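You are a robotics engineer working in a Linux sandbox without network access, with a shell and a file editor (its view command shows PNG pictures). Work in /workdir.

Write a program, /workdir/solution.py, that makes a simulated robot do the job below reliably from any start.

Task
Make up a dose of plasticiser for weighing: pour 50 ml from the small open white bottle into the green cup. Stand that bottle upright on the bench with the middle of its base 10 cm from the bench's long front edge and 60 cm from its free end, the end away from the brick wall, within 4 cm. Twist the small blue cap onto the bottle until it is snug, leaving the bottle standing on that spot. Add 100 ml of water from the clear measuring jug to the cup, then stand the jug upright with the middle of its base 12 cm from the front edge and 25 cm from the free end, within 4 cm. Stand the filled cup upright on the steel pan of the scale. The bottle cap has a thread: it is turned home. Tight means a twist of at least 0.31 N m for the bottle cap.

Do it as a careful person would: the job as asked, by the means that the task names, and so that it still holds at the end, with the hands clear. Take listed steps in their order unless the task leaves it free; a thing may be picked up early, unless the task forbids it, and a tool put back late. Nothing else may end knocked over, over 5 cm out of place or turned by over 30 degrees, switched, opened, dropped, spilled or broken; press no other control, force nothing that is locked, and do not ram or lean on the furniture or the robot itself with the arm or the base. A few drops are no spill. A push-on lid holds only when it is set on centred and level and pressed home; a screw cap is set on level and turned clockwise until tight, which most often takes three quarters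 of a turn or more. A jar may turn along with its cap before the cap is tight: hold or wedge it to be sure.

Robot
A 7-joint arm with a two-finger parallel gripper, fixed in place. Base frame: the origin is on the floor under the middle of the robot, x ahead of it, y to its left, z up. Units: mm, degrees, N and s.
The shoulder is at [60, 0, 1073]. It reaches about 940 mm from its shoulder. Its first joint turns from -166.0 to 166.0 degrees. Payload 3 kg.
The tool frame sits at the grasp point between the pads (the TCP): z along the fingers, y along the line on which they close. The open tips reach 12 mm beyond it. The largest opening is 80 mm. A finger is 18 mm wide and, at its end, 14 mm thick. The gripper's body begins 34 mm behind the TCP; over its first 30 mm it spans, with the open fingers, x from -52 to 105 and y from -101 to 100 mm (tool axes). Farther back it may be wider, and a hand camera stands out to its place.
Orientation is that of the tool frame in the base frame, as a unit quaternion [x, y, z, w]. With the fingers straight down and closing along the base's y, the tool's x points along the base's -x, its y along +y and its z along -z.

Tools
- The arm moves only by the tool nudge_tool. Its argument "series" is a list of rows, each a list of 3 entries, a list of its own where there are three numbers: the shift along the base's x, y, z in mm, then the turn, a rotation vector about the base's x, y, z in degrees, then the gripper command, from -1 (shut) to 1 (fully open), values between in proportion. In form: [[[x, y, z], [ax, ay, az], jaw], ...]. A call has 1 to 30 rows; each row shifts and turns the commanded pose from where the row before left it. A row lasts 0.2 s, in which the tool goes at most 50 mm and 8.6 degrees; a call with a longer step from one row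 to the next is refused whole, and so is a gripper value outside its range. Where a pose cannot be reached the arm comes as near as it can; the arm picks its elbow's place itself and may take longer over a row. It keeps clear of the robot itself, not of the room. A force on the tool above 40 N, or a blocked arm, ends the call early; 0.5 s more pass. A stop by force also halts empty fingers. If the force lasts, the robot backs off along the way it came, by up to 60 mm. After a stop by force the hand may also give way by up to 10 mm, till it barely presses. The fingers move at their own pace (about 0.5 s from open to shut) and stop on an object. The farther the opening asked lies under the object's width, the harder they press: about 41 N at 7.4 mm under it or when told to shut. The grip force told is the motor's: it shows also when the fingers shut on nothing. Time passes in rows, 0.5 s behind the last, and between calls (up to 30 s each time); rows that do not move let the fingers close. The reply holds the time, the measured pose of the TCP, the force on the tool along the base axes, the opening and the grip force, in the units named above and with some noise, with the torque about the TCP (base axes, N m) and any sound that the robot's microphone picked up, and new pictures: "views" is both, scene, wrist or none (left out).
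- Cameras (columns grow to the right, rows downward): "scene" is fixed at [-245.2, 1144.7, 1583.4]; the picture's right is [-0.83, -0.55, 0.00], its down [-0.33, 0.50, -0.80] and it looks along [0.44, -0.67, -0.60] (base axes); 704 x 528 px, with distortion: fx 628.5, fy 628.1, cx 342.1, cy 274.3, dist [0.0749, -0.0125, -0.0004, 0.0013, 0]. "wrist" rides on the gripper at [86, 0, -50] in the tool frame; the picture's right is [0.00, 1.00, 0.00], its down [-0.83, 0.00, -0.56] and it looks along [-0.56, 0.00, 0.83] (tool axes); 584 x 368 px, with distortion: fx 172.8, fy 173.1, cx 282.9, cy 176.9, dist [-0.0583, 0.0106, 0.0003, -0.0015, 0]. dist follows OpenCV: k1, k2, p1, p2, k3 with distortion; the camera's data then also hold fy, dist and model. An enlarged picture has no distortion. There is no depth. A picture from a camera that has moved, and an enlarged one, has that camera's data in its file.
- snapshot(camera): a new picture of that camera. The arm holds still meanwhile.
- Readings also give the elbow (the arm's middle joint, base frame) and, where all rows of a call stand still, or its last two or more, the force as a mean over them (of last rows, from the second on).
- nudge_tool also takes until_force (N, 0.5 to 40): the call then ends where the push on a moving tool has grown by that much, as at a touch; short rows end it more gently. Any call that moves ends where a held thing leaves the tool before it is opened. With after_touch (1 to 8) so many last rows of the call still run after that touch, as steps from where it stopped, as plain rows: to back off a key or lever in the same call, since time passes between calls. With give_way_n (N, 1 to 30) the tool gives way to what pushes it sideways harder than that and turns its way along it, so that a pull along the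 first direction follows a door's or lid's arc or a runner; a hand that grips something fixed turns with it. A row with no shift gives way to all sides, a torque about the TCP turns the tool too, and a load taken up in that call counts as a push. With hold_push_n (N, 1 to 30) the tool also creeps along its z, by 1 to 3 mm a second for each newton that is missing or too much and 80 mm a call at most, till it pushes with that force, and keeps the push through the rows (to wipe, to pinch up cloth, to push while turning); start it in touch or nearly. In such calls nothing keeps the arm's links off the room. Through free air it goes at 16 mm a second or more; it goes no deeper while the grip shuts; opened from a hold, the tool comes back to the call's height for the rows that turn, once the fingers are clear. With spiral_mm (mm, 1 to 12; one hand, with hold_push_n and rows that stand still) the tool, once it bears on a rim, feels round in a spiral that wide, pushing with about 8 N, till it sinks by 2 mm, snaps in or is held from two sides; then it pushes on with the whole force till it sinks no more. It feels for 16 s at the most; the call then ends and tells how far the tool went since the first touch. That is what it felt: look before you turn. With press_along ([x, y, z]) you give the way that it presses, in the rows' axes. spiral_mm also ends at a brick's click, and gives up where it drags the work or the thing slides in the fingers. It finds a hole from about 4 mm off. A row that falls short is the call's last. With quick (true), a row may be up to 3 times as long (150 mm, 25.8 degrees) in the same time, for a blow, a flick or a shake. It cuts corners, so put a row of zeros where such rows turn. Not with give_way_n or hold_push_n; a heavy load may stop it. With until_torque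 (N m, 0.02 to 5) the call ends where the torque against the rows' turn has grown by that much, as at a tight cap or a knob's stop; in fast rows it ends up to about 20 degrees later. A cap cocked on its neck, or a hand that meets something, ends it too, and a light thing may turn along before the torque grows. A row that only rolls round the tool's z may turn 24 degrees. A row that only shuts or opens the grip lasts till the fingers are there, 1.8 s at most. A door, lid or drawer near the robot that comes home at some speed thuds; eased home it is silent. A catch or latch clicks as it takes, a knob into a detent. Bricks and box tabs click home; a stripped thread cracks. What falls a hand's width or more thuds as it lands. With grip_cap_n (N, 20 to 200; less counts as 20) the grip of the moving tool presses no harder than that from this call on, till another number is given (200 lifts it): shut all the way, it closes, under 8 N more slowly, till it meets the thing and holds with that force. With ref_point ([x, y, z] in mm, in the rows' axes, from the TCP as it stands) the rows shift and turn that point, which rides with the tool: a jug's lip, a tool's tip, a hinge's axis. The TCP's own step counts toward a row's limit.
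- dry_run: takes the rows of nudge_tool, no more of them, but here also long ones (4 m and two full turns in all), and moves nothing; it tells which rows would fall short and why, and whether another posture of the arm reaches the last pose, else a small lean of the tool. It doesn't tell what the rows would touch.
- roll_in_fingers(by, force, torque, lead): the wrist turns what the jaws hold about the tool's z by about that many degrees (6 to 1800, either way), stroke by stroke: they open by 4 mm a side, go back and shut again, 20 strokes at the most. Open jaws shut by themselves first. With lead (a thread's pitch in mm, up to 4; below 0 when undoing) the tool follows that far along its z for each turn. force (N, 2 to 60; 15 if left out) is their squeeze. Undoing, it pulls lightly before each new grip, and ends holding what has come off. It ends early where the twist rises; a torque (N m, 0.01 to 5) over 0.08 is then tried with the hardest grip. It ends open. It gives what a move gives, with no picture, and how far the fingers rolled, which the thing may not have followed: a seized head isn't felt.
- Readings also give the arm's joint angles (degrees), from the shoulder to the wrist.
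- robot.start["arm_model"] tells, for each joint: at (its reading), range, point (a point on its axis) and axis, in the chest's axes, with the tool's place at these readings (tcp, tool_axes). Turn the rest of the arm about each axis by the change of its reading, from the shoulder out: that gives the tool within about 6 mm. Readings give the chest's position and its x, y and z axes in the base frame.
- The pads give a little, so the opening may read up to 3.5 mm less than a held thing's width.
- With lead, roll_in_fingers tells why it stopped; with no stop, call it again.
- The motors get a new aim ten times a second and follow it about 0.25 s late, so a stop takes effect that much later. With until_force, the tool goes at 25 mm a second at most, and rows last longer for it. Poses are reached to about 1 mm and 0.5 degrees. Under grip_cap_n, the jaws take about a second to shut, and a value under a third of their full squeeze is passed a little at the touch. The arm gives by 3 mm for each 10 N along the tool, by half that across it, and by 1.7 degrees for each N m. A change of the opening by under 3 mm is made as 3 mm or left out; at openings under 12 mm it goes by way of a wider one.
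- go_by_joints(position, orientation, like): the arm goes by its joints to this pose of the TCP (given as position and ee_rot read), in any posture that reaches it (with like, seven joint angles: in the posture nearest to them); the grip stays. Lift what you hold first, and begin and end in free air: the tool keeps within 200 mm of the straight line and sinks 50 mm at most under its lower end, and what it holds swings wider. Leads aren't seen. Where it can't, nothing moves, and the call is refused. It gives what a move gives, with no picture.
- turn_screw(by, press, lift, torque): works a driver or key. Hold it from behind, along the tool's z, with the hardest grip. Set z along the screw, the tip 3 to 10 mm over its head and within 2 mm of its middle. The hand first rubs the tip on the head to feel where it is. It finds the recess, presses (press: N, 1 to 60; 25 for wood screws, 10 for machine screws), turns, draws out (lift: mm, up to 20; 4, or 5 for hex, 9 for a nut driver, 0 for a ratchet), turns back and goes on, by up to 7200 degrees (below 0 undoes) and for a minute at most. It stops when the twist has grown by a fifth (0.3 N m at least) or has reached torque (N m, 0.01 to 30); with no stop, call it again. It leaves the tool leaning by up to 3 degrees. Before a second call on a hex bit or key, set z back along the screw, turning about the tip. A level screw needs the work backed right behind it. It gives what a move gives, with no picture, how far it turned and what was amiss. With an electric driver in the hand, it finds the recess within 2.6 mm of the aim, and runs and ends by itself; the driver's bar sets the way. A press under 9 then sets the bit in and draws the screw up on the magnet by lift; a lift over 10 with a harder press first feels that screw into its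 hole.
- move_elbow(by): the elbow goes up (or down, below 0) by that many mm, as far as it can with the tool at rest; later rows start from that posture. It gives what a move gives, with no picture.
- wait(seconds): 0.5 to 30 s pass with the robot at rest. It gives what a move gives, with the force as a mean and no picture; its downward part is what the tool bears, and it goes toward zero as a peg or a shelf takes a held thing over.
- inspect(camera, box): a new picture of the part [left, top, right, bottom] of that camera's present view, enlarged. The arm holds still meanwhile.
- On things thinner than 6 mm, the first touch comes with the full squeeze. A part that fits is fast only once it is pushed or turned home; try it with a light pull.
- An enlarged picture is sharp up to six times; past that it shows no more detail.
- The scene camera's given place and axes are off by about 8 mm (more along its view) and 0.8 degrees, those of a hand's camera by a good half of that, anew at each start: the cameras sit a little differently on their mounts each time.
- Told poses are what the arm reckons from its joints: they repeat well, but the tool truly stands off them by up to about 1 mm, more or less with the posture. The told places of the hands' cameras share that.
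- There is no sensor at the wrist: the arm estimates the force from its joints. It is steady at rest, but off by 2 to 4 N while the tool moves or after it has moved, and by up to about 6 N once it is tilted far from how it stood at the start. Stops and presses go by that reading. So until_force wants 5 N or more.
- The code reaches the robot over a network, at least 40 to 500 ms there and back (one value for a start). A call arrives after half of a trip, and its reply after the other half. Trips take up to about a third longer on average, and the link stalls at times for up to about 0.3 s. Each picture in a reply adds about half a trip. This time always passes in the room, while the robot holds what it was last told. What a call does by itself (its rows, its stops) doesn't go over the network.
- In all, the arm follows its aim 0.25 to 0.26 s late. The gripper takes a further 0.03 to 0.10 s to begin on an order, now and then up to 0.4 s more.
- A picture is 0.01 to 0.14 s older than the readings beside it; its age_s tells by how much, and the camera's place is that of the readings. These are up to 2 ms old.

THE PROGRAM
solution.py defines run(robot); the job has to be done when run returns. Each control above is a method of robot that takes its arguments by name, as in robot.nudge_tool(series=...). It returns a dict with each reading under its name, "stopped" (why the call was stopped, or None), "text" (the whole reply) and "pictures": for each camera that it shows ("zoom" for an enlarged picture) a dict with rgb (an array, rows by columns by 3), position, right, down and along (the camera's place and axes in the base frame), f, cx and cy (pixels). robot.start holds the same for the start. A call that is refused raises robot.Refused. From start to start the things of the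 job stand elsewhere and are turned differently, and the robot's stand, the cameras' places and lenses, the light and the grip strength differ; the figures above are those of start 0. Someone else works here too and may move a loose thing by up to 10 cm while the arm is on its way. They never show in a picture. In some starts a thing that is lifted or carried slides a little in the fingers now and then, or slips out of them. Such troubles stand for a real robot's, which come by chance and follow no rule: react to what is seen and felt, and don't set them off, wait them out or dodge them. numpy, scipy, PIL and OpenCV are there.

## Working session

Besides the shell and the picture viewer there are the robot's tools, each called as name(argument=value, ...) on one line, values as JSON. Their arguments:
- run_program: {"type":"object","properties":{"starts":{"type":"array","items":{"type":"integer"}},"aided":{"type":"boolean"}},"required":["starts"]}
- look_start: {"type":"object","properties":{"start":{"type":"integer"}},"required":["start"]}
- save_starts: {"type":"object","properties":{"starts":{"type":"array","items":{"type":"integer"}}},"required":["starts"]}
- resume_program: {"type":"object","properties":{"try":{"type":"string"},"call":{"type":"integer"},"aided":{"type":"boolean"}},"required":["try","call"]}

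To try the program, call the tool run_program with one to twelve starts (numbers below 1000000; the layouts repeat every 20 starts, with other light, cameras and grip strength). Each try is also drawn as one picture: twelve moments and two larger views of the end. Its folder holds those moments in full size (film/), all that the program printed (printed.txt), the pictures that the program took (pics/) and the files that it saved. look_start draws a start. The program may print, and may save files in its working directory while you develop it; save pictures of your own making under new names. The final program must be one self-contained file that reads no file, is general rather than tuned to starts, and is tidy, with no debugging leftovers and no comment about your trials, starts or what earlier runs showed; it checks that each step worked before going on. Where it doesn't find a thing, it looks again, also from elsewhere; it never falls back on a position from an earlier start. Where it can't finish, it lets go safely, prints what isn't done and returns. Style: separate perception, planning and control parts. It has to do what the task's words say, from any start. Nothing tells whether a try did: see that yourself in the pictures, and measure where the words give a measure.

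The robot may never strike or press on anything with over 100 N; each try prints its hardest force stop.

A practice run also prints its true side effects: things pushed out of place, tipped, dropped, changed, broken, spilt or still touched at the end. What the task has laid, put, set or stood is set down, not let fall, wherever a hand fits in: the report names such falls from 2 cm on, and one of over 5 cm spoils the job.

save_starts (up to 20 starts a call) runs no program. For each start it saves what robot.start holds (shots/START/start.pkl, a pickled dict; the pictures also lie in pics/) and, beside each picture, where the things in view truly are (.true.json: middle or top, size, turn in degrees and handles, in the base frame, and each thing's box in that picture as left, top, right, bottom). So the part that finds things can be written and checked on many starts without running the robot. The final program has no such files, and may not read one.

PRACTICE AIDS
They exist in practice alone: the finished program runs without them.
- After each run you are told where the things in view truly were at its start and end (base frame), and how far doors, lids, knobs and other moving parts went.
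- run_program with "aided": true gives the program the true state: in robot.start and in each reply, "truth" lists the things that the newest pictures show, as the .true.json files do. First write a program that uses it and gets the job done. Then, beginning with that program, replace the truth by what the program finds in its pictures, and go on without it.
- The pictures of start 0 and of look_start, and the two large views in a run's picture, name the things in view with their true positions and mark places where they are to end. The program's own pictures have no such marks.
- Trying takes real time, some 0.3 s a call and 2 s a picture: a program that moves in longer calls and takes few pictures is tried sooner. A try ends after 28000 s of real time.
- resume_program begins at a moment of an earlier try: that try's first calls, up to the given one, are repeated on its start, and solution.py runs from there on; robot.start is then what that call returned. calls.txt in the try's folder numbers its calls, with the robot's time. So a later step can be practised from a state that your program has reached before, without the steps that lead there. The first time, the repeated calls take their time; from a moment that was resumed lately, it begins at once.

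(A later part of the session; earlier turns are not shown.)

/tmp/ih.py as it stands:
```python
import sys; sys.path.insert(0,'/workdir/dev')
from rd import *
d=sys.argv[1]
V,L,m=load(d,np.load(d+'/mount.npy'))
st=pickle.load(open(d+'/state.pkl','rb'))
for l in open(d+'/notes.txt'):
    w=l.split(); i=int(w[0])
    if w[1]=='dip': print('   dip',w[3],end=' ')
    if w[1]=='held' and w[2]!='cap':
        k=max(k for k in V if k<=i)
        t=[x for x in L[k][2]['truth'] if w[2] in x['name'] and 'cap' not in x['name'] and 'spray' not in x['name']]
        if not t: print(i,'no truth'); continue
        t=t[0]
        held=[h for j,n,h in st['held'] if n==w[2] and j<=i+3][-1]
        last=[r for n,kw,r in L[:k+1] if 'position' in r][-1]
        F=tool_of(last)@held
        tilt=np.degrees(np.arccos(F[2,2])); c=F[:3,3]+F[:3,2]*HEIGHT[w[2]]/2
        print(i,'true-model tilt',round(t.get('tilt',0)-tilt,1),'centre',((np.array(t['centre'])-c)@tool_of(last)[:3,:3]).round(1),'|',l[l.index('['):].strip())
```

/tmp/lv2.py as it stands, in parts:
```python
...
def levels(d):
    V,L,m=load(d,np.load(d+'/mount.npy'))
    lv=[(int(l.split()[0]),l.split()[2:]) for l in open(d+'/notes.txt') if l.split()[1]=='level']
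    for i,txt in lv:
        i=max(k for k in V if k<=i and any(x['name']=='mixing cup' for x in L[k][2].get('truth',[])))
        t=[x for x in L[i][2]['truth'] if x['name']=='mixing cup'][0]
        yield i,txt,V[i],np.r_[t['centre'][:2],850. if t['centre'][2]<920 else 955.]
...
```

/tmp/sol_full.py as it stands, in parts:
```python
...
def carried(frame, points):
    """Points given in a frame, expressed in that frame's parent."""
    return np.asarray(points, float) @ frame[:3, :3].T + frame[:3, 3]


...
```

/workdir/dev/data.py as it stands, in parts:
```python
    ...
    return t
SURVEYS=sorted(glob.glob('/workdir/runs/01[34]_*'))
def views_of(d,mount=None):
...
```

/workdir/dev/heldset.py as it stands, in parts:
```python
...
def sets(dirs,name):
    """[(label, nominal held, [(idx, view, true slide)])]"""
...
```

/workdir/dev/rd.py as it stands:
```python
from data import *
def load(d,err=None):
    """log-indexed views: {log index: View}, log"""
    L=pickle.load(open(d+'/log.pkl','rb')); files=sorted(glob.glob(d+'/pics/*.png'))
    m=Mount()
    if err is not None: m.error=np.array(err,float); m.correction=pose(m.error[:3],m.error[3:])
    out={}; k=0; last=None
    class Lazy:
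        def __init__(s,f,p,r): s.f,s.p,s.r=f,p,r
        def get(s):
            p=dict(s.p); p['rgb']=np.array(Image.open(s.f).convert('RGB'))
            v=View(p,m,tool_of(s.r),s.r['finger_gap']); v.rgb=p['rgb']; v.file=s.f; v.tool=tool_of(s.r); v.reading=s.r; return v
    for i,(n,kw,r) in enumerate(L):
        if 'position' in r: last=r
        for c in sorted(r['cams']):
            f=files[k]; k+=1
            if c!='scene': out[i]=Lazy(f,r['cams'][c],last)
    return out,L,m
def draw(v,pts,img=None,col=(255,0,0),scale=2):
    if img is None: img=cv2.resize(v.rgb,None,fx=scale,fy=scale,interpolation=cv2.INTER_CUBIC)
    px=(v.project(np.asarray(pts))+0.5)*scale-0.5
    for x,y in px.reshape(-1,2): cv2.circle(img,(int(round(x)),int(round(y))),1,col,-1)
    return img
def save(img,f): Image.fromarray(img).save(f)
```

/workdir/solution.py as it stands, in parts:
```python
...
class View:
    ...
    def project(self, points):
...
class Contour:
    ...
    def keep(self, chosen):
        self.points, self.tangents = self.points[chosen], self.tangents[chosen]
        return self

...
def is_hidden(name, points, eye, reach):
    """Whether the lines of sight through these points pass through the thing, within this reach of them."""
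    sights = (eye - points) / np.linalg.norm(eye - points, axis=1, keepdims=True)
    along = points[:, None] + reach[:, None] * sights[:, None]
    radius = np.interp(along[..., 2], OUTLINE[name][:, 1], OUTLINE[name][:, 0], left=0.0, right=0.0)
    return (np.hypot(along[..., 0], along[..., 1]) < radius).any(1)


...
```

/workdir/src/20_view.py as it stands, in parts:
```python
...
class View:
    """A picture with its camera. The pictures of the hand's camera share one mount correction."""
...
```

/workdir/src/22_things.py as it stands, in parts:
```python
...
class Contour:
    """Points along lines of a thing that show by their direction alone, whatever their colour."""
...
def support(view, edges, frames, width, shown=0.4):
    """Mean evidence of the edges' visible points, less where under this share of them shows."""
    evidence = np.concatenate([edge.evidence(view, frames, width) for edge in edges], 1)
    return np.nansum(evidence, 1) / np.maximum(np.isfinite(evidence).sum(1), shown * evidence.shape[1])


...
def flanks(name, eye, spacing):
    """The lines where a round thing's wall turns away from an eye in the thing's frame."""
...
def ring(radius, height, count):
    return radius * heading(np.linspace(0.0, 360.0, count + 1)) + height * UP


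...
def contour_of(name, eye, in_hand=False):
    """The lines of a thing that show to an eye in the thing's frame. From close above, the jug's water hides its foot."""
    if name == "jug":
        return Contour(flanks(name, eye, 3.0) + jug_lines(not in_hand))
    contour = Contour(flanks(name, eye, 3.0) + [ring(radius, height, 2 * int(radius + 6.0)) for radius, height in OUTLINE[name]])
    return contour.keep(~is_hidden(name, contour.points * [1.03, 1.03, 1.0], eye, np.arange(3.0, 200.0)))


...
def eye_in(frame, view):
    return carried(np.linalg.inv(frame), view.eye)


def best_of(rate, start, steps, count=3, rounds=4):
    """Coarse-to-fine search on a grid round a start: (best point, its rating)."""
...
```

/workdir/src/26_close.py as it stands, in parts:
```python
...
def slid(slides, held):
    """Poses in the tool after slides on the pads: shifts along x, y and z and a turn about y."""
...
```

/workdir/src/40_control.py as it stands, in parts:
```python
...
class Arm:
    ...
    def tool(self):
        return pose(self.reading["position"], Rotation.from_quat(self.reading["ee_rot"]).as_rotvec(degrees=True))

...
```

```bash
cd /workdir; python3 /tmp/ih.py runs/030_start48 | cut -c1-130 | head -70
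```

```text
66 true-model tilt -0.2 centre [-0.4  1.2 -0.6] | [-2.   0.  -2.4 -0.6] 0.66 0.41
70 true-model tilt 0.3 centre [ 0.9  0.8 -0.9] | [ 1.4  0.   0.4 -0.8] 0.54 0.16
   dip 78.08 77 true-model tilt 0.3 centre [ 0.1  0.4 -1.3] | [ 0.4  0.   0.4 -0.8] 0.52 0.08
   dip 80.33 84 true-model tilt 0.3 centre [-0.3  0.3 -0.8] | [1.4 0.  4.  6.3] 0.55 0.14
89 true-model tilt -0.1 centre [ 0.3 -0.3 -0.4] | [1.  0.  3.4 6.6] 0.62 0.14
91 true-model tilt -0.2 centre [ 0.3  0.6 -0.6] | [0.7 0.  3.4 6.6] 0.43 -0.03
108 true-model tilt -0.5 centre [ 0.3  0.5 -0.8] | [-2.  -0.6 -2.7 -0.6] 0.66 0.42
112 true-model tilt 0.3 centre [-0.3  0.2 -1.1] | [0.7 0.  4.  6.1] 0.54 0.15
117 true-model tilt 0.1 centre [-0.2 -0.2 -0.8] | [1.4 0.  3.6 6.4] 0.59 0.03
119 true-model tilt 0.0 centre [-0.7  0.6 -1.1] | [0.7 0.  3.4 6.6] 0.45 -0.07
140 true-model tilt -0.4 centre [-0.7  0.4 -0.2] | [-2.   0.  -2.  -0.5] 0.65 0.39
163 true-model tilt -0.2 centre [-0.6  0.1 -0.3] | [-2.4 -0.3 -2.  -0.5] 0.67 0.44
167 true-model tilt 0.3 centre [-0.3  0.7 -0.5] | [ 0.7  0.   0.7 -1. ] 0.53 0.15
   dip 78.14 174 true-model tilt 0.2 centre [ 0.1  0.3 -0.9] | [ 0.7  0.   0.4 -1. ] 0.54 0.11
   dip 80.64 181 true-model tilt 0.2 centre [-0.   0.5 -0.2] | [1.4 0.  4.  6.6] 0.55 0.17
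186 true-model tilt -1.2 centre [-0.5  0.1  0.1] | [0.4 0.  3.  6.3] 0.65 0.32
188 true-model tilt -1.3 centre [-0.9  0.9  0.1] | [0.2 0.  3.  6.6] 0.46 0.11
205 true-model tilt -0.1 centre [-0.8  0.8  0.2] | [-2.4  0.  -1.4 -0.3] 0.67 0.36
209 true-model tilt 0.0 centre [-0.9  0.3  0.1] | [ 0.   0.   1.  -0.2] 0.53 0.12
   dip 77.51 216 true-model tilt 0.2 centre [-0.4  0.8 -0.8] | [-0.4  0.   1.  -0.3] 0.5 0.06
   dip 79.85 223 true-model tilt 0.2 centre [-0.1 -0.  -0.1] | [0.4 0.  3.4 6.4] 0.52 0.09
228 true-model tilt -1.1 centre [-4.8  0.4  2.2] | [-4.8  0.   4.4  6.1] 0.6 0.11
230 true-model tilt -1.1 centre [-10.4   0.8   3. ] | [-9.6  0.   7.   6.3] 0.56 0.06
249 true-model tilt -0.4 centre [-0.6  1.1 -0.8] | [-2.4 -0.6 -2.4  0.2] 0.64 0.47
253 true-model tilt 0.0 centre [-0.6  0.5 -1.6] | [ 0.   0.   0.4 -1.1] 0.56 0.11
   dip 77.76 260 true-model tilt -0.1 centre [-0.   0.5 -1.5] | [ 0.4  0.   0.4 -0.2] 0.53 0.05
   dip 80.33 267 true-model tilt -0.4 centre [-0.4  0.7 -1.6] | [ 0.4  0.   0.4 -0.8] 0.55 0.07
   dip 82.85 274 true-model tilt -0.1 centre [-0.5  0.1 -2.3] | [ 0.4  0.   0.4 -1. ] 0.55 0.09
   dip 84.35 281 true-model tilt -6.2 centre [-6.3  0.   2.5] | [-6.6  0.   3.7  4. ] 0.53 0.31
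   dip 80.92 289 true-model tilt -13.6 centre [-7.9  0.8  6.4] | [-12.8   0.    7.    8.7] 0.57 0.29
294 true-model tilt -4.2 centre [-8.   0.3  6.6] | [-12.5   0.    6.6   9.7] 0.67 0.18
296 true-model tilt -4.2 centre [-7.9  0.8  6.8] | [-11.5   0.    7.   10.3] 0.63 0.17
317 true-model tilt -0.1 centre [ 0.8  0.1 -1. ] | [-1.6 -0.6 -2.4 -0.3] 0.67 0.42
321 true-model tilt -1.9 centre [-2.1  0.1 -0.6] | [-2.5  0.   1.7  1.2] 0.55 0.2
   dip 76.8 329 true-model tilt -2.4 centre [-2.4  0.1 -0.2] | [-2.5  0.   1.7  1.8] 0.56 -0.0
   dip 78.4 336 true-model tilt -5.6 centre [-2.7  0.3  1.4] | [-3.6  0.   4.   5.1] 0.61 0.25
   dip 76.71 344 true-model tilt -5.4 centre [-3.3 -0.1  1.5] | [-3.6  0.   4.   5.1] 0.61 0.0
   dip 78.22 351 true-model tilt -11.5 centre [-4.9  1.3  5.4] | [-2.3  0.   3.   4.8] 0.42 0.03
   dip 79.44 358 true-model tilt -11.6 centre [-5.6  1.1  5.2] | [-2.3  0.   3.   5.1] 0.4 -0.02
   dip 80.96 365 true-model tilt -14.6 centre [-4.9  0.2  6.3] | [-12.5   0.    4.    4.5] 0.39 0.15
370 true-model tilt 5.1 centre [-5.1 -0.2  6.8] | [-12.2   0.    4.    5.9] 0.5 0.07
372 true-model tilt 0.1 centre [-14.1   0.9   9.1] | [-19.8   0.   10.4   7. ] 0.52 0.32
393 true-model tilt -0.1 centre [-0.   0.4 -0.2] | [-1.6 -0.6 -1.6 -0.2] 0.66 0.4
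397 true-model tilt -0.1 centre [-5.2  0.4  0.7] | [-2.7  0.   1.7  0.5] 0.51 0.25
   dip 78.54 405 true-model tilt -3.5 centre [-5.5  0.5  0.6] | [-6.4  0.   2.7  3. ] 0.56 0.31
   dip 77.06 413 true-model tilt -9.1 centre [-7.   0.   3.6] | [-9.   0.   4.7  5.2] 0.54 0.17
418 true-model tilt -2.4 centre [-7.1 -0.1  4.5] | [-9.9  0.   6.   7.1] 0.55 0.16
420 true-model tilt -2.4 centre [-7.2  1.1  4.7] | [-10.    0.    4.    6.3] 0.58 0.19
437 true-model tilt -0.4 centre [-0.5  0.1  0.2] | [-1.6 -0.9 -1.6 -1. ] 0.62 0.36
441 true-model tilt 0.1 centre [-24.4   0.1   2.3] | [-3.3  0.   0.4  0.3] 0.45 0.14
   dip 76.64 449 true-model tilt -7.1 centre [-22.7   0.7   5.7] | [-2.6  0.  -0.3  2.5] 0.31 0.07
   dip 76.45 457 true-model tilt -8.6 centre [-23.7   0.1   6.8] | [-3.6  0.   0.4  3.9] 0.28 0.01
   dip 78.04 464 true-model tilt -12.6 centre [-22.    0.6   7.7] | [-2.2  0.   0.4  3.6] 0.27 0.02
   dip 79.65 471 true-model tilt -20.4 centre [-20.    0.6  11.6] | [ 0.8  0.  11.4 10.5] 0.3 0.13
   dip 81.3 478 true-model tilt -23.4 centre [-19.7  -0.2  13.4] | [-0.6  0.   1.   2.2] 0.3 0.17
   dip 82.55 485 true-model tilt -23.7 centre [-18.5   0.3  13.9] | [0.1 0.  1.4 3.3] 0.29 0.2
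   dip 83.94 492 true-model tilt -25.6 centre [-18.5   0.1  14.4] | [-0.6  0.   1.4  4.4] 0.29 0.17
   dip 85.68 499 true-model tilt -25.5 centre [-17.3   0.5  14.1] | [-0.2  0.   1.4  4.7] 0.27 0.14
   dip 87.04 506 true-model tilt -25.5 centre [-18.8   0.3  14.6] | [-0.9  0.   1.4  4.7] 0.28 0.15
   dip 88.22 513 true-model tilt -28.6 centre [-16.8   0.8  15.5] | [-0.1  0.   1.7  2.8] 0.27 0.18
   dip 89.71 520 true-model tilt -28.6 centre [-17.1   0.3  15.8] | [-0.6  0.   1.7  2.8] 0.28 0.2
   dip 91.35 527 true-model tilt -28.6 centre [-17.8   0.4  15.1] | [-0.6  0.   1.4  3. ] 0.3 0.18
   dip 93.14 534 true-model tilt -29.6 centre [-16.4   1.2  15.6] | [0.3 0.  2.  2.8] 0.26 0.18
   dip 95.21 541 true-model tilt -29.5 centre [-16.6   0.1  16.2] | [-0.4  0.   1.4  2.3] 0.26 0.16
545 true-model tilt 24.4 centre [-17.2   0.4  16.5] | [-2.3  0.   1.   2.7] 0.25 0.09
547 true-model tilt 24.7 centre [-16.5   0.8  15.6] | [-0.6  0.   0.4  2.7] 0.25 0.1
568 true-model tilt -0.2 centre [-0.6  0.7 -0.4] | [-2.4 -0.6 -1.3 -0.5] 0.64 0.34
572 true-model tilt 0.1 centre [ 0.2 -0.  -0.6] | [ 0.4  0.   0.4 -1. ] 0.57 0.09
   dip 95.02 579 true-model tilt 0.1 centre [-0.2  0.7 -0.8] | [ 0.4  0.   0.  -1.1] 0.56 0.05
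582 true-model tilt -0.2 centre [0.4 0.6 0.6] | [ 0.4  0.  -0.4 -1.1] 0.57 0.05
```

```bash
cd /workdir; cat /tmp/h2.py; sed -n 110,204p src/20_view.py; grep -n "def contour_of" -A42 src/22_things.py
```

```text
import sys; sys.path.insert(0,'/workdir/dev')
from rd import *
d=sys.argv[1]; idx=[int(x) for x in sys.argv[2:]]
V,L,m=load(d,np.load(d+'/mount.npy'))
S=pickle.load(open(d+'/state.pkl','rb'))
ims=[]
for i in idx:
    _,name,held=[h for h in S['held'] if h[0]<=i+3][-1]
    held=S.get('nominal',{}).get(name,held)
    v=V[i].get(); f=v.tool@held
    c=contour_of(name,eye_in(f,v))
    raw=cv2.resize(v.rgb,None,fx=1.35,fy=1.35,interpolation=cv2.INTER_CUBIC)
    im=draw(v,carried(f,c.points)[::2],raw.copy(),scale=1.35); cv2.putText(im,str(i),(4,14),0,0.5,(255,255,0),1)
    ims.append(np.hstack([raw,im]))
save(np.vstack(ims),'/tmp/o.png')
            self.flows[scale] = [cv2.GaussianBlur(part / (xx + yy + 0.012 ** 2), (0, 0), scale)
                                 for part in (xx - yy, 2.0 * xy)]
        return self.flows[scale]

    def alignment(self, points, tangents, scale):
        """From -1 to 1, how well the picture's lines run along these tangents; NaN where they don't show."""
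        pixels = self.project(points)
        run = self.project(points + tangents) - pixels
        angle, places = 2.0 * np.arctan2(run[..., 1], run[..., 0]), [pixels[..., 1], pixels[..., 0]]
        cosine, sine = (map_coordinates(part, places, order=1, cval=np.nan) for part in self.flow(scale))
        hidden = map_coordinates(self.hidden, places, order=0) & (np.linalg.norm(points - self.eye, axis=-1) > FINGER_DISTANCE)
        return np.where(hidden, np.nan, -cosine * np.cos(angle) - sine * np.sin(angle))


def grid(frame, xs, ys):
    """Points of a frame's level plane, rows along y and columns along x."""
    x, y = np.meshgrid(xs, ys)
    return carried(frame, np.dstack([x, y, np.zeros_like(x)]))


def smoothed(chart, sigma):
    """Gaussian mean of a chart that has gaps."""
    known = np.isfinite(chart)
    total, weight = (cv2.GaussianBlur(layer.astype(np.float32), (0, 0), sigma)
                     for layer in (np.where(known, chart, 0.0), known))
    return np.where(known, total / np.maximum(weight, 1e-6), np.nan)


class Mount:
    """How the hand's camera sits off its told place, learnt from the marks on the bench top."""

    PATCH, REACH, GRAIN = 12, 11, 1.5       # half a patch and how far it is sought, in cells; mm a cell

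    def __init__(self):
        self.error = np.zeros(6)
        self.correction = np.eye(4)
        self.views = []
        self.links = []

    def chart(self, view, bench):
        points = grid(bench.frame, np.arange(0.0, 1100.0, self.GRAIN), np.arange(0.0, 300.0, self.GRAIN))
        chart = view.sample("pale", points)
        drop = view.eye - points
        chart[np.linalg.norm(drop, axis=2) ** 2 / drop[..., 2] / view.lens[0, 0] > 3.2] = np.nan
        return points, (smoothed(chart, 0.8) - smoothed(chart, 5.0)).astype(np.float32)

    def matches(self, first, second):
        """Cells of one chart and where the other shows the same marks."""
        half, wide = self.PATCH, self.PATCH + self.REACH
        usable = [cv2.erode(np.isfinite(chart).astype(np.uint8), np.ones((2 * size + 1,) * 2, np.uint8), borderValue=0)
                  for chart, size in ((first, half), (second, wide))]
        pairs = []
        for row, column in np.argwhere((usable[0] & usable[1])[::half, ::half]) * half:
            fit = cv2.matchTemplate(second[row - wide:row + wide + 1, column - wide:column + wide + 1],
                                    first[row - half:row + half + 1, column - half:column + half + 1],
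                                    cv2.TM_CCOEFF_NORMED)
            i, j = np.unravel_index(np.argmax(fit), fit.shape)
            if fit[i, j] < 0.75 or not (0 < i < 2 * self.REACH and 0 < j < 2 * self.REACH):
                continue
            top = fit[i - 1:i + 2, j - 1:j + 2]
            mixed = (top[0, 0] + top[2, 2] - top[0, 2] - top[2, 0]) / 4.0
            bend = np.array([[top[0, 1] + top[2, 1] - 2 * top[1, 1], mixed], [mixed, top[1, 0] + top[1, 2] - 2 * top[1, 1]]])
            if np.linalg.eigvalsh(bend).max() < -0.04:
                fine = -np.linalg.solve(bend, [(top[2, 1] - top[0, 1]) / 2.0, (top[1, 2] - top[1, 0]) / 2.0])
                pairs.append([[row, column], [row + i - self.REACH + fine[0], column + j - self.REACH + fine[1]]])
        return np.reshape(pairs, (-1, 2, 2))

    def learn(self, views, bench):
        """Match these views with the earlier ones and with each other, then fit the mount anew."""
        charts = [self.chart(view, bench)[1] for view in self.views]
        for view in views:
            chart = self.chart(view, bench)[1]
            for other, other_chart in zip(self.views, charts):
                cells = self.matches(other_chart, chart) if np.abs(other.told - view.told).max() > 0.05 else []
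                if len(cells) >= 4:
                    points = carried(bench.frame, np.dstack([cells[..., ::-1] * self.GRAIN, 0.0 * cells[..., 0]]))
                    self.links.append([(each.told, each.bearings(each.project(points[:, k])))
                                       for k, each in enumerate((other, view))])
            self.views.append(view)
            charts.append(chart)
        for loss, scale in (("soft_l1", 1.0), ("cauchy", 0.4)):
            self.error = least_squares(self.misfit, self.error, loss=loss, f_scale=scale).x
        self.correction = pose(self.error[:3], self.error[3:])

    def misfit(self, error):
        """How far the two sightings of each mark lie apart on the bench, and a pull toward no error."""
        parts = [error / [8.0, 8.0, 8.0, 1.0, 1.0, 1.0] * 0.3]
        for link in self.links:
            places = []
            for told, bearings in link:
                frame = told @ pose(error[:3], error[3:])
                rays = bearings @ frame[:3, :3].T
                places.append(frame[:2, 3] + rays[:, :2] * (BENCH_Z - frame[2, 3]) / rays[:, 2:])
            parts.append((places[0] - places[1]).ravel())
        return np.concatenate(parts)
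104:def contour_of(name, eye, in_hand=False):
105-    """The lines of a thing that show to an eye in the thing's frame. From close above, the jug's water hides its foot."""
106-    if name == "jug":
107-        return Contour(flanks(name, eye, 3.0) + jug_lines(not in_hand))
108-    contour = Contour(flanks(name, eye, 3.0) + [ring(radius, height, 2 * int(radius + 6.0)) for radius, height in OUTLINE[name]])
109-    return contour.keep(~is_hidden(name, contour.points * [1.03, 1.03, 1.0], eye, np.arange(3.0, 200.0)))
110-
111-
112-def jug_marks():
113-    """The edges that tell which way the jug points: its rim with the spout, and its handle."""
114-    rim = jug_rim(np.r_[np.arange(-45.0, 45.0, 2.5), np.arange(45.0, 315.0, 5.0)])
115-    outward = np.cross(np.roll(rim, -1, 0) - np.roll(rim, 1, 0), UP)
116-    outward /= np.linalg.norm(outward, axis=1, keepdims=True)
117-    sides = np.array([[x, y, 135.0] for x in np.arange(-92.0, -63.0, 2.5) for y in (-JUG_HANDLE[2], JUG_HANDLE[2])])
118-    return [Edge("light", rim, outward, 0.06, Edge.LINE),
119-            Edge("pale", sides, sides * [0.0, 1.0 / JUG_HANDLE[2], 0.0], 0.12, signed=False)]
120-
121-
122-def eye_in(frame, view):
123-    return carried(np.linalg.inv(frame), view.eye)
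124-
125-
126-def best_of(rate, start, steps, count=3, rounds=4):
127-    """Coarse-to-fine search on a grid round a start: (best point, its rating)."""
128-    best, steps = np.array(start, float), np.array(steps, float)
129-    for _ in range(rounds):
130-        spans = [np.arange(-count, count + 1) * step if step else [0.0] for step in steps]
131-        tried = best + np.array(list(itertools.product(*spans)))
132-        ratings = rate(tried)
133-        best, steps, count = tried[np.argmax(ratings)], steps / 2.5, 2
134-    return best, float(ratings.max())
135-
136-
137-def fit_jug(view, foot, yaw, reach):
138-    """Fit the jug near this foot, seeking its yaw all round if none is given: (foot, yaw, support)."""
139-    key = np.r_[foot, yaw or 0.0, 0.0]
140-    grain = view.grain(foot + HEIGHT["jug"] * UP)
141-    scale, step = (1.2, 2.0 * grain) if grain > 0.8 else (2.0, 2.0)
142-
143-    def lines(keys):
144-        return support(view, [contour_of("jug", eye_in(stance(key), view))], stance(keys), scale, 0.5)
145-
146-    def all_round(keys):
```

```bash
cd /workdir; cat > /tmp/h3.py <<'E'
import sys; sys.path.insert(0,'/workdir/dev')
from rd import *
ims=[]
for spec in sys.argv[1:]:
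    d,idx=spec.split(':'); d='/workdir/runs/'+d
    V,L,m=load(d,np.load(d+'/mount.npy'))
    S=pickle.load(open(d+'/state.pkl','rb'))
    for i in map(int,idx.split(',')):
        _,name,held=[h for h in S['held'] if h[0]<=i+3][-1]
        v=V[i].get(); f=v.tool@held
        c=contour_of(name,eye_in(f,v))
        im=draw(v,carried(f,c.points)[::3],v.rgb.copy(),scale=1); cv2.putText(im,f'{d[-7:]} {i}',(4,14),0,0.5,(255,255,0),1)
        ims.append(im)
while len(ims)%3: ims.append(0*ims[0])
save(np.vstack([np.hstack(ims[k:k+3]) for k in range(0,len(ims),3)]),'/tmp/o.png')
E
python3 /tmp/h3.py 030_start48:66,77,84,289,441,485 030_start30:$(grep "held bottle" runs/030_start30/notes.txt | head -2 | awk '{printf "%s,",$1}' | sed 's/,$//') 030_start42:$(grep "held bottle" runs/030_start42/notes.txt | sed -n 2p | awk '{print $1}')
```

```text
(no output)
```

View /tmp/o.png

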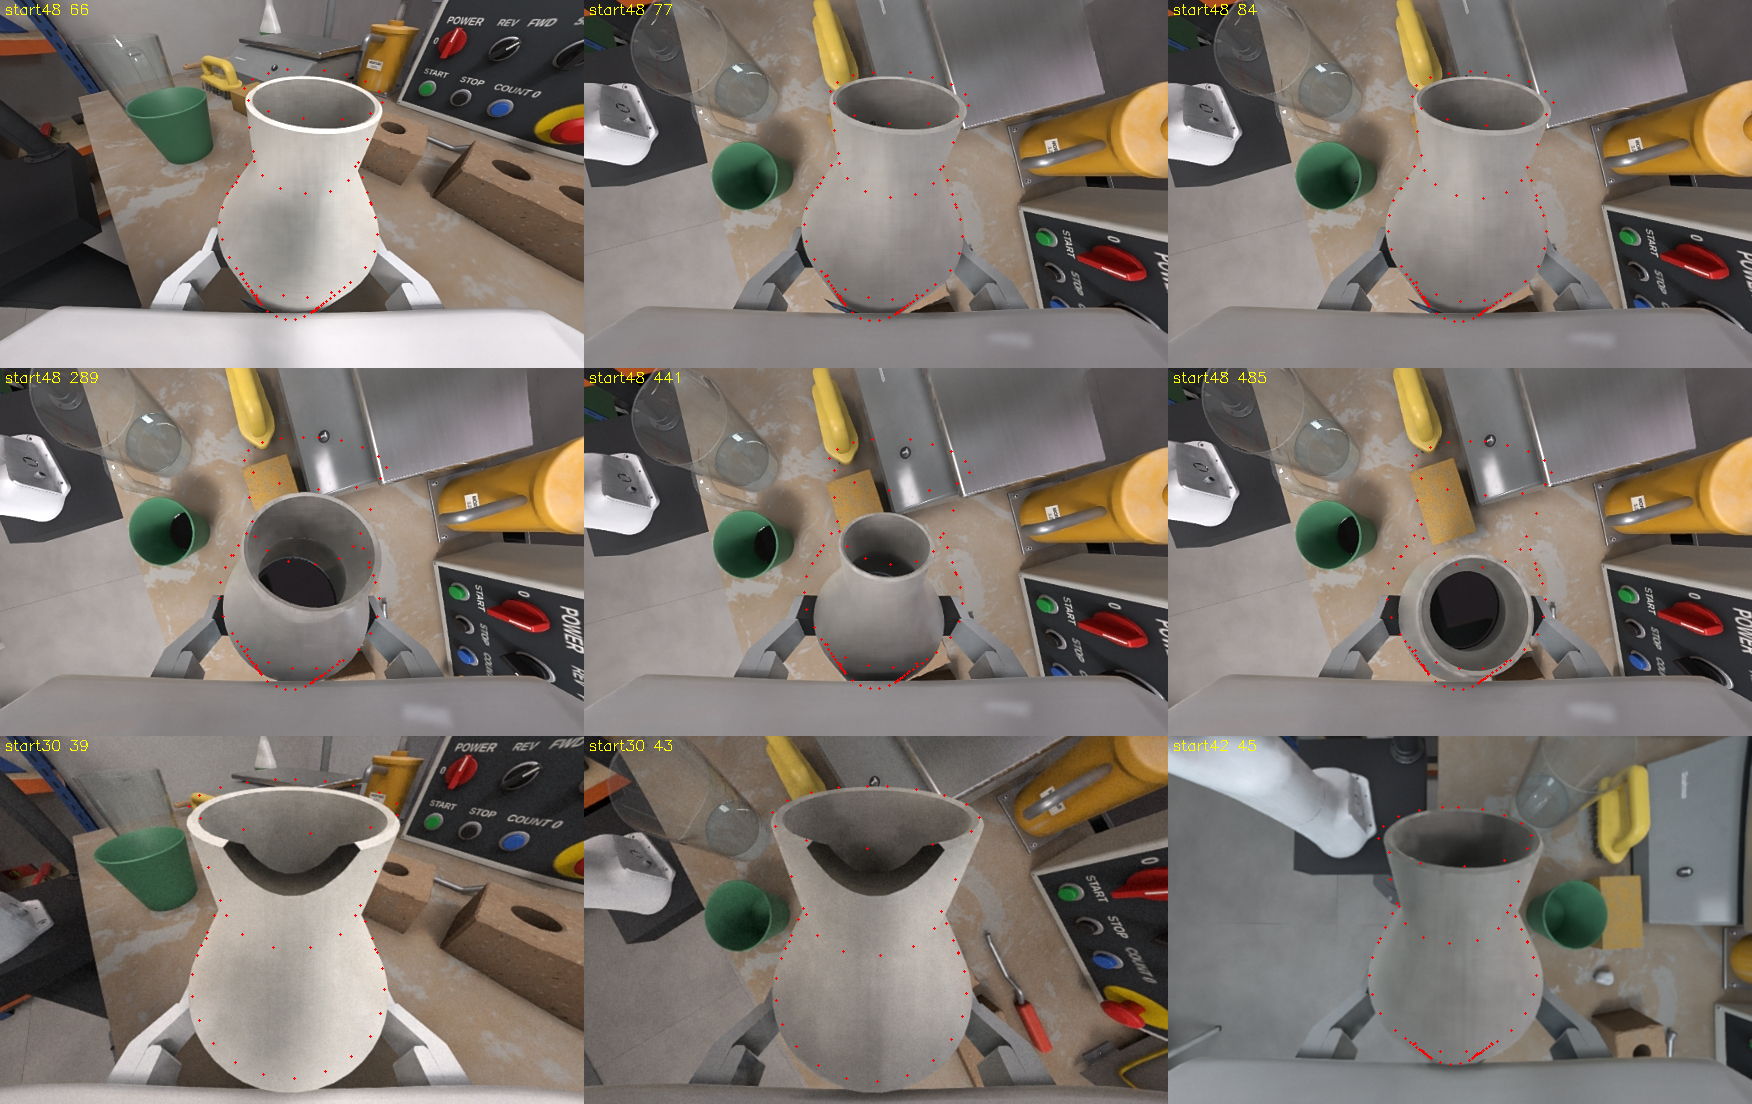

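```bash
cd /workdir; cat dev/heldset.py; sed -n 1,103p src/22_things.py; python3 - <<'E'
import pickle
L=pickle.load(open('/workdir/runs/030_start48/log.pkl','rb'))
print([x for x in L[289][2]['truth'] if 'plasticiser' in x['name']])
E
```

```text
from rd import *
TN={'jug':'measuring jug','bottle':'plasticiser bottle'}
MID={'jug':np.array([-16.0,0,72.5]),'bottle':np.array([0,0,82.5])}
def slide(p): return pose(p[:3],[0,p[3],0])
def sets(dirs,name):
    """[(label, nominal held, [(idx, view, true slide)])]"""
    out=[]
    for d in dirs:
        V,L,m=load(d,np.load(d+'/mount.npy')); N=[l.split() for l in open(d+'/notes.txt')]
        S=pickle.load(open(d+'/state.pkl','rb'))
        grasps=[(h[0],h[2]) for h in S['held'] if h[1]==name]
        idx=[int(n[0]) for n in N if n[1]=='held' and n[2]==name]
        for g,(i0,held) in enumerate(grasps):
            end=grasps[g+1][0]-4 if g+1<len(grasps) else 1e9
            items=[];base=None
            for i in idx:
                if not i0-4<=i<end: continue
                t=[x for x in L[i][2].get('truth') or [] if x['name']==TN[name]]
                v=V[i].get()
                if not t: continue
                t=t[0]
                def miss(p,b):
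                    f=v.tool@slide([p[0],0,p[1],p[2]])@b
                    tilt=np.degrees(np.arccos(np.clip(f[2,2],-1,1)))
                    return np.r_[carried(f,MID[name])-t['centre'],(tilt-t['tilt'])*1.0,0.02*p[:2]]
                if base is None:
                    f=v.tool@held; f2=f.copy()
                    if name=='jug' and 'yaw' in t: f2=stance([0,0,0,t['yaw']+180,0.])
                    f2[:3,3]+=t['centre']-carried(f2,MID[name]); base=np.linalg.inv(v.tool)@f2
                p=min((least_squares(miss,[0,0,s],args=(base,)) for s in (-4,4)),key=lambda r:r.cost).x
                items.append((i,v,p))
            if items: out.append((d[-11:]+f'/{g}',held,items))
    return out


# ---- finding the round things

# Rings that give a thing away from above: channel, height, (radius, weight) pairs, the contrast that counts fully.
RINGS = {
    "cup": [("green", 85.0, ((46.0, 1.0), (58.0, -1.0)), 0.3), ("green", 85.0, ((25.0, 1.0), (85.0, -1.0)), 0.3)],
    "cap": [("blue", 16.0, ((14.0, 1.0), (25.0, -1.0)), 0.4)],
    "bottle": [("light", 160.0, ((6.0, -1.0), (16.0, 1.0)), 1.0), ("pale", 113.0, ((31.0, 1.0), (40.0, -1.0)), 0.25)],
}
# The channel in which a thing stands out from its ground, the contrast that counts fully, the height it shows from.
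STANDS_OUT = {"cup": ("green", 0.45, 45.0), "cap": ("blue", 0.8, 0.0), "bottle": ("white", 0.3, 0.0)}
LEAST_SUPPORT = {"cup": 0.5, "cap": 0.55, "bottle": 0.55, "jug": 0.4}
JUG_RIM = np.array([[0, 70.0], [6, 69.3], [12, 66.6], [18, 63.9], [24, 61.5], [30, 60.1], [38, 59.3], [48, 58.9]])
MOUTH_RADIUS = 14.8


def placed(points, frames):
    """Points of a thing with the thing in each of these poses: (poses, points, 3)."""
    return points @ np.swapaxes(frames[:, :3, :3], 1, 2) + frames[:, None, :3, 3]


class Edge:
    """Points along an edge of a thing, and how a channel changes across it."""

    STEP = ((-1.0, 1.0), (1.0, -1.0))
    LINE = ((-1.0, -0.6), (0.0, 1.0), (1.0, -0.4))

    def __init__(self, channel, points, outward, full, taps=STEP, signed=True):
        self.channel, self.points, self.outward = channel, points, outward
        self.full, self.taps, self.signed = full, taps, signed

    def evidence(self, view, frames, width):
        """From -1 to 1 for each point (NaN if unseen), with the thing in each of these poses."""
        contrast = sum(weight * view.sample(self.channel, placed(self.points + offset * width * self.outward, frames))
                       for offset, weight in self.taps)
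        return np.tanh((contrast if self.signed else np.abs(contrast)) / self.full * 1.2)


class Contour:
    """Points along lines of a thing that show by their direction alone, whatever their colour."""

    def __init__(self, lines):
        self.points = np.vstack([(line[1:] + line[:-1]) / 2.0 for line in lines])
        self.tangents = np.vstack([np.diff(line, axis=0) / 4.0 for line in lines])

    def keep(self, chosen):
        self.points, self.tangents = self.points[chosen], self.tangents[chosen]
        return self

    def evidence(self, view, frames, scale):
        return view.alignment(placed(self.points, frames), self.tangents @ np.swapaxes(frames[:, :3, :3], 1, 2), scale)


def support(view, edges, frames, width, shown=0.4):
    """Mean evidence of the edges' visible points, less where under this share of them shows."""
    evidence = np.concatenate([edge.evidence(view, frames, width) for edge in edges], 1)
    return np.nansum(evidence, 1) / np.maximum(np.isfinite(evidence).sum(1), shown * evidence.shape[1])


def is_hidden(name, points, eye, reach):
    """Whether the lines of sight through these points pass through the thing, within this reach of them."""
    sights = (eye - points) / np.linalg.norm(eye - points, axis=1, keepdims=True)
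    along = points[:, None] + reach[:, None] * sights[:, None]
    radius = np.interp(along[..., 2], OUTLINE[name][:, 1], OUTLINE[name][:, 0], left=0.0, right=0.0)
    return (np.hypot(along[..., 0], along[..., 1]) < radius).any(1)


def flanks(name, eye, spacing):
    """The lines where a round thing's wall turns away from an eye in the thing's frame."""
    lines = []
    for (r0, h0), (r1, h1) in zip(OUTLINE[name], OUTLINE[name][1:]):
        cosine = (r0 + (r1 - r0) / (h1 - h0) * (eye[2] - h0)) / max(np.hypot(*eye[:2]), 1e-6)
        for side in (-1.0, 1.0) if abs(cosine) < 1.0 else ():
            radial = heading(bearing(eye) + side * np.degrees(np.arccos(cosine)))
            lines.append(np.linspace(r0 * radial + h0 * UP, r1 * radial + h1 * UP, int((h1 - h0) / spacing) + 2)[1:-1])
    return lines


def silhouette(name, eye):
    """The edge between a round thing and its ground, for an eye in the thing's frame."""
    channel, full, lowest = STANDS_OUT[name]
    count = 48 if name == "cap" else 72
    points = np.vstack([circle(radius, count) + height * UP for radius, height in OUTLINE[name]] + flanks(name, eye, 5.0))
    outward = heading(np.degrees(np.arctan2(points[:, 1], points[:, 0])))
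    facing = np.abs((outward * (eye - points)).sum(1)) / np.linalg.norm(eye - points, axis=1)
    free = ~is_hidden(name, points + 1.5 * outward, eye, np.arange(-200.0, 200.0)) & (facing < 0.85) & (points[:, 2] >= lowest)
    return Edge(channel, points[free], outward[free], full)


def jug_rim(angles):
    return np.interp(np.abs(wrap(angles)), *JUG_RIM.T)[:, None] * heading(angles) + HEIGHT["jug"] * UP


def ring(radius, height, count):
    return radius * heading(np.linspace(0.0, 360.0, count + 1)) + height * UP


def jug_lines(foot=True):
    handle = [np.linspace([-90.0, y, 132.0], [-62.0, y, 132.0], 12) for y in (-9.0, 9.0)]
    return handle + [jug_rim(np.linspace(0.0, 360.0, 145))] + ([ring(50.0, 1.0, 48)] if foot else [])


[{'name': 'plasticiser bottle', 'centre': [374.0, 612.0, 1082.0], 'size': [70.0, 70.0, 165.0], 'yaw': 64.0, 'tilt': 35, 'foot_top_z': [990.0, 1173.0]}]
```

```bash
cd /workdir; cat > /tmp/hs.py <<'E'
import sys; sys.path.insert(0,'/workdir/dev')
from heldset import *
dirs=['/workdir/runs/'+d for d in sys.argv[2:]]
S=sets(dirs,sys.argv[1])
out=[]
for label,held,items in S:
    its=[]
    for i,v,p in items:
        its.append(dict(i=i,file=v.file,told=v.told,lens=v.lens,dist=v.dist,corr=v.mount.correction,tool=v.tool,gap=v.reading['finger_gap'],p=p))
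    out.append((label,held,its))
pickle.dump(out,open(f'/workdir/dev/held_{sys.argv[1]}.pkl','wb')); print(sum(len(x[2]) for x in out),[(x[0],len(x[2])) for x in out])
E
python3 /tmp/hs.py bottle 027_start21 029_start2 029_start30 030_start30 030_start42 030_start43 030_start44 030_start48
cat > dev/hl.py <<'E'
from rd import *
class M: 
    links=[1]
def view_of(it):
    m=M(); m.correction=it['corr']; T=it['told']; K=it['lens']
    p=dict(position=T[:3,3],along=T[:3,2],right=T[:3,0],f=K[0,0],fy=K[1,1],cx=K[0,2],cy=K[1,2],dist=it['dist'],rgb=np.array(Image.open(it['file']).convert('RGB')))
    v=View(p,m,it['tool'],it['gap']); v.rgb=p['rgb']; v.tool=it['tool']; return v
def held_sets(name): return pickle.load(open(f'/workdir/dev/held_{name}.pkl','rb'))
E
cat > /tmp/h4.py <<'E'
import sys; sys.path.insert(0,'/workdir/dev')
from hl import *
S=held_sets('bottle'); ims=[]
for k in (0,1,5,7,8,9):
    label,held,its=S[k]; it=its[0]; v=view_of(it)
    lines=lambda eye: Contour(flanks('bottle',eye,3.0)+[ring(16.4,165,44),ring(14.0,165,40)])
    c=lines(eye_in(v.tool@held,v))
    best=np.zeros(4)
    for sc,st in ((2.5,[1,.6,1,.8]),(1.2,[.35,.3,.35,.3]),(0.8,[.15,.15,.15,.2])): best,r=best_of(lambda t: support(v,[c],v.tool@slid(t,held),sc,.3),best,st,3,1)
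    f=v.tool@slid(best,held)[0]; c=lines(eye_in(f,v)); print(label,best.round(2),round(r,2),eye_in(f,v).round())
    im=draw(v,carried(f,c.points),scale=2.2)[60:700,350:950]; ims.append(im)
save(np.vstack([np.hstack(ims[k:k+3]) for k in range(0,len(ims),3)]),'/tmp/o.png')
E
python3 /tmp/h4.py
```

```text
228 [('027_start21/0', 29), ('/029_start2/0', 9), ('/029_start2/1', 17), ('/029_start2/2', 20), ('029_start30/0', 38), ('030_start30/0', 9), ('030_start30/1', 9), ('030_start42/0', 10), ('030_start43/0', 9), ('030_start44/0', 7), ('030_start48/0', 6), ('030_start48/1', 4), ('030_start48/2', 1), ('030_start48/3', 6), ('030_start48/4', 6), ('030_start48/5', 9), ('030_start48/6', 10), ('030_start48/7', 6), ('030_start48/8', 18), ('030_start48/9', 5)]
027_start21/0 [-0.3   1.35 -2.   -0.8 ] 0.88 [-36.  -2. 165.]
/029_start2/0 [-0.65 -0.75 -2.7  -0.6 ] 0.8 [-36.   0. 174.]
030_start30/0 [-1.35 -0.15  0.8   1.8 ] 0.68 [-31.   1. 174.]
030_start42/0 [-0.65  0.9  -2.15 -0.  ] 0.83 [-37.   2. 179.]
030_start43/0 [-0.15  1.05 -1.8  -0.2 ] 0.83 [-39.  -2. 175.]
030_start44/0 [-1.05 -0.15 -0.9   0.3 ] 0.82 [-42.   2. 177.]
```

View /tmp/o.png

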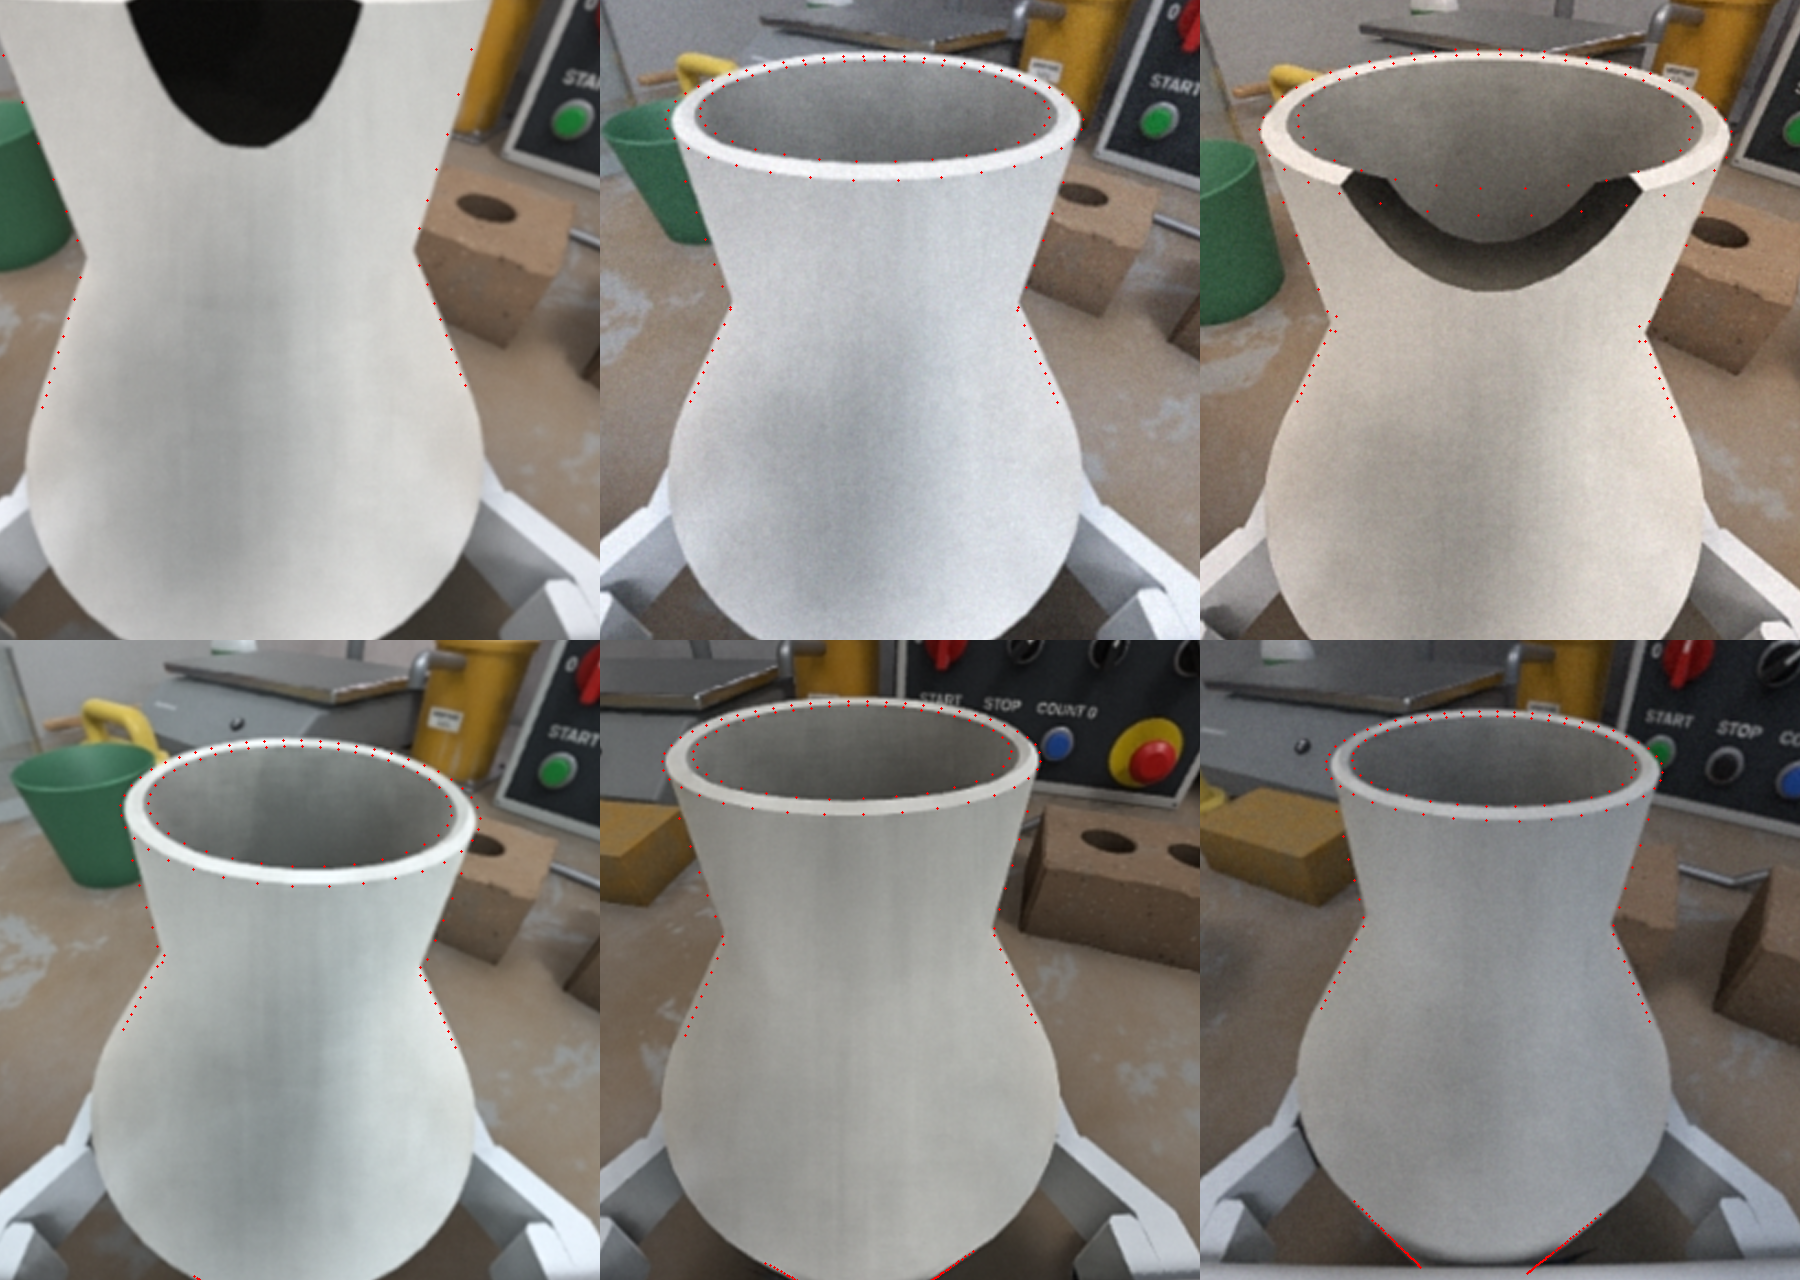

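```bash
cd /workdir; cat > /tmp/h5.py <<'E'
import sys; sys.path.insert(0,'/workdir/dev')
from hl import *
import solution
from scipy.optimize import minimize
S=held_sets('bottle')
G=sys.modules[flanks.__module__].__dict__ if flanks.__module__ in sys.modules else flanks.__globals__
def model(q,eye):
    ro,ri,hn,hs=q
    flanks.__globals__['OUTLINE']['bottle']=np.array([[35,0],[35,hs],[ro,hn],[ro,165.]])
    c=Contour(flanks('bottle',eye,2.0)+[ring(ro,165,60),ring(ri,165,60),ring(35,hs,90)])
    return c.keep(~is_hidden('bottle', c.points * [1.03, 1.03, 1.0]+[0,0,0.3], eye, np.arange(3.0, 200.0)))
def offsets(v,f,c):
    P=carried(f,c.points); px=v.project(P); t=v.project(P+c.tangents@f[:3,:3].T)-px; t/=np.linalg.norm(t,axis=1,keepdims=True)+1e-9
    n=t[:,::-1]*[1,-1]; s=np.arange(-2.5,2.51,0.25)
    Q=px[None]+s[:,None,None]*n[None]
    g=np.sqrt(sum((map_coordinates(v.levels[...,k],[(Q+0.5*n)[...,1],(Q+0.5*n)[...,0]],order=1,cval=np.nan)-map_coordinates(v.levels[...,k],[(Q-0.5*n)[...,1],(Q-0.5*n)[...,0]],order=1,cval=np.nan))**2 for k in range(3)))
    g=np.nan_to_num(g); k=g.argmax(0); ok=(g.max(0)>0.05)&(k>0)&(k<len(s)-1)
    return ok,px+s[k][:,None]*n,n
q=np.array([16.2,14.5,144,113.])
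for k in (1,2,7,8,9,10,13,15):
    label,held,its=S[k]; it=its[0]; v=view_of(it)
    best=np.zeros(4); c=model(q,eye_in(v.tool@held,v))
    for sc,st in ((2.5,[1,.6,1,.8]),(1.2,[.35,.3,.35,.3])): best,r=best_of(lambda t: support(v,[c],v.tool@slid(t,held),sc,.3),best,st,3,1)
    x=np.r_[best,q]
    for _ in range(4):
        f=v.tool@slid(x[:4],held)[0]; eye=eye_in(f,v); c=model(x[4:],eye); ok,tgt,n=offsets(v,f,c); P0=c.points; q0=x[4:].copy()
        def res(y):
            P=P0.copy(); r=np.hypot(P[:,0],P[:,1]); z=P[:,2]
            top=z>164.9; inner=top&(r<(q0[0]+q0[1])/2)
            w=np.interp(z,[q0[3],q0[2]],[0,1]); 
            r2=np.where(inner,r+y[5]-q0[1],r+w*(y[4]-q0[0])); z2=z+np.interp(z,[0,q0[3],q0[2],165],[0,y[7]-q0[3],y[6]-q0[2],0])
            P=np.c_[P[:,:2]*(r2/r)[:,None],z2]
            return np.r_[((v.project(carried(v.tool@slid(y[:4],held)[0],P))-tgt)*n).sum(1)[ok],(y[:4]-[0,0,-1,0])*[1,.2,1,2]]
        fit=least_squares(res,x,loss='cauchy',f_scale=0.5); x=fit.x
    print(label,x.round(2),ok.mean().round(2),np.median(np.abs(fit.fun)).round(2))
E
python3 /tmp/h5.py
```

```text
/029_start2/0 [ -0.6   -0.59  -2.51  -0.34  16.1   14.28 145.02 115.31] 0.94 0.26
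/029_start2/1 [ -0.3   -0.41  -1.29  -0.29  16.09  14.29 145.03 115.29] 0.96 0.25
030_start42/0 [ -0.16   0.66  -1.94   0.95  15.6   13.72 145.7  114.77] 0.88 0.49
030_start43/0 [  0.33   1.06  -1.86   0.71  15.74  13.95 145.27 114.53] 0.88 0.56
030_start44/0 [ -1.14  -0.1   -1.37   0.04  16.1   14.27 145.18 115.29] 0.87 0.25
030_start48/0 [ -1.68  -0.23  -2.18   0.38  15.79  14.05 145.26 114.82] 0.84 0.34
030_start48/3 [ -2.22  -0.51  -1.85  -0.06  16.01  14.21 144.96 115.15] 0.86 0.27
030_start48/5 [ -2.09  -0.86  -2.61   0.86  15.77  14.09 145.52 114.76] 0.9 0.28
```

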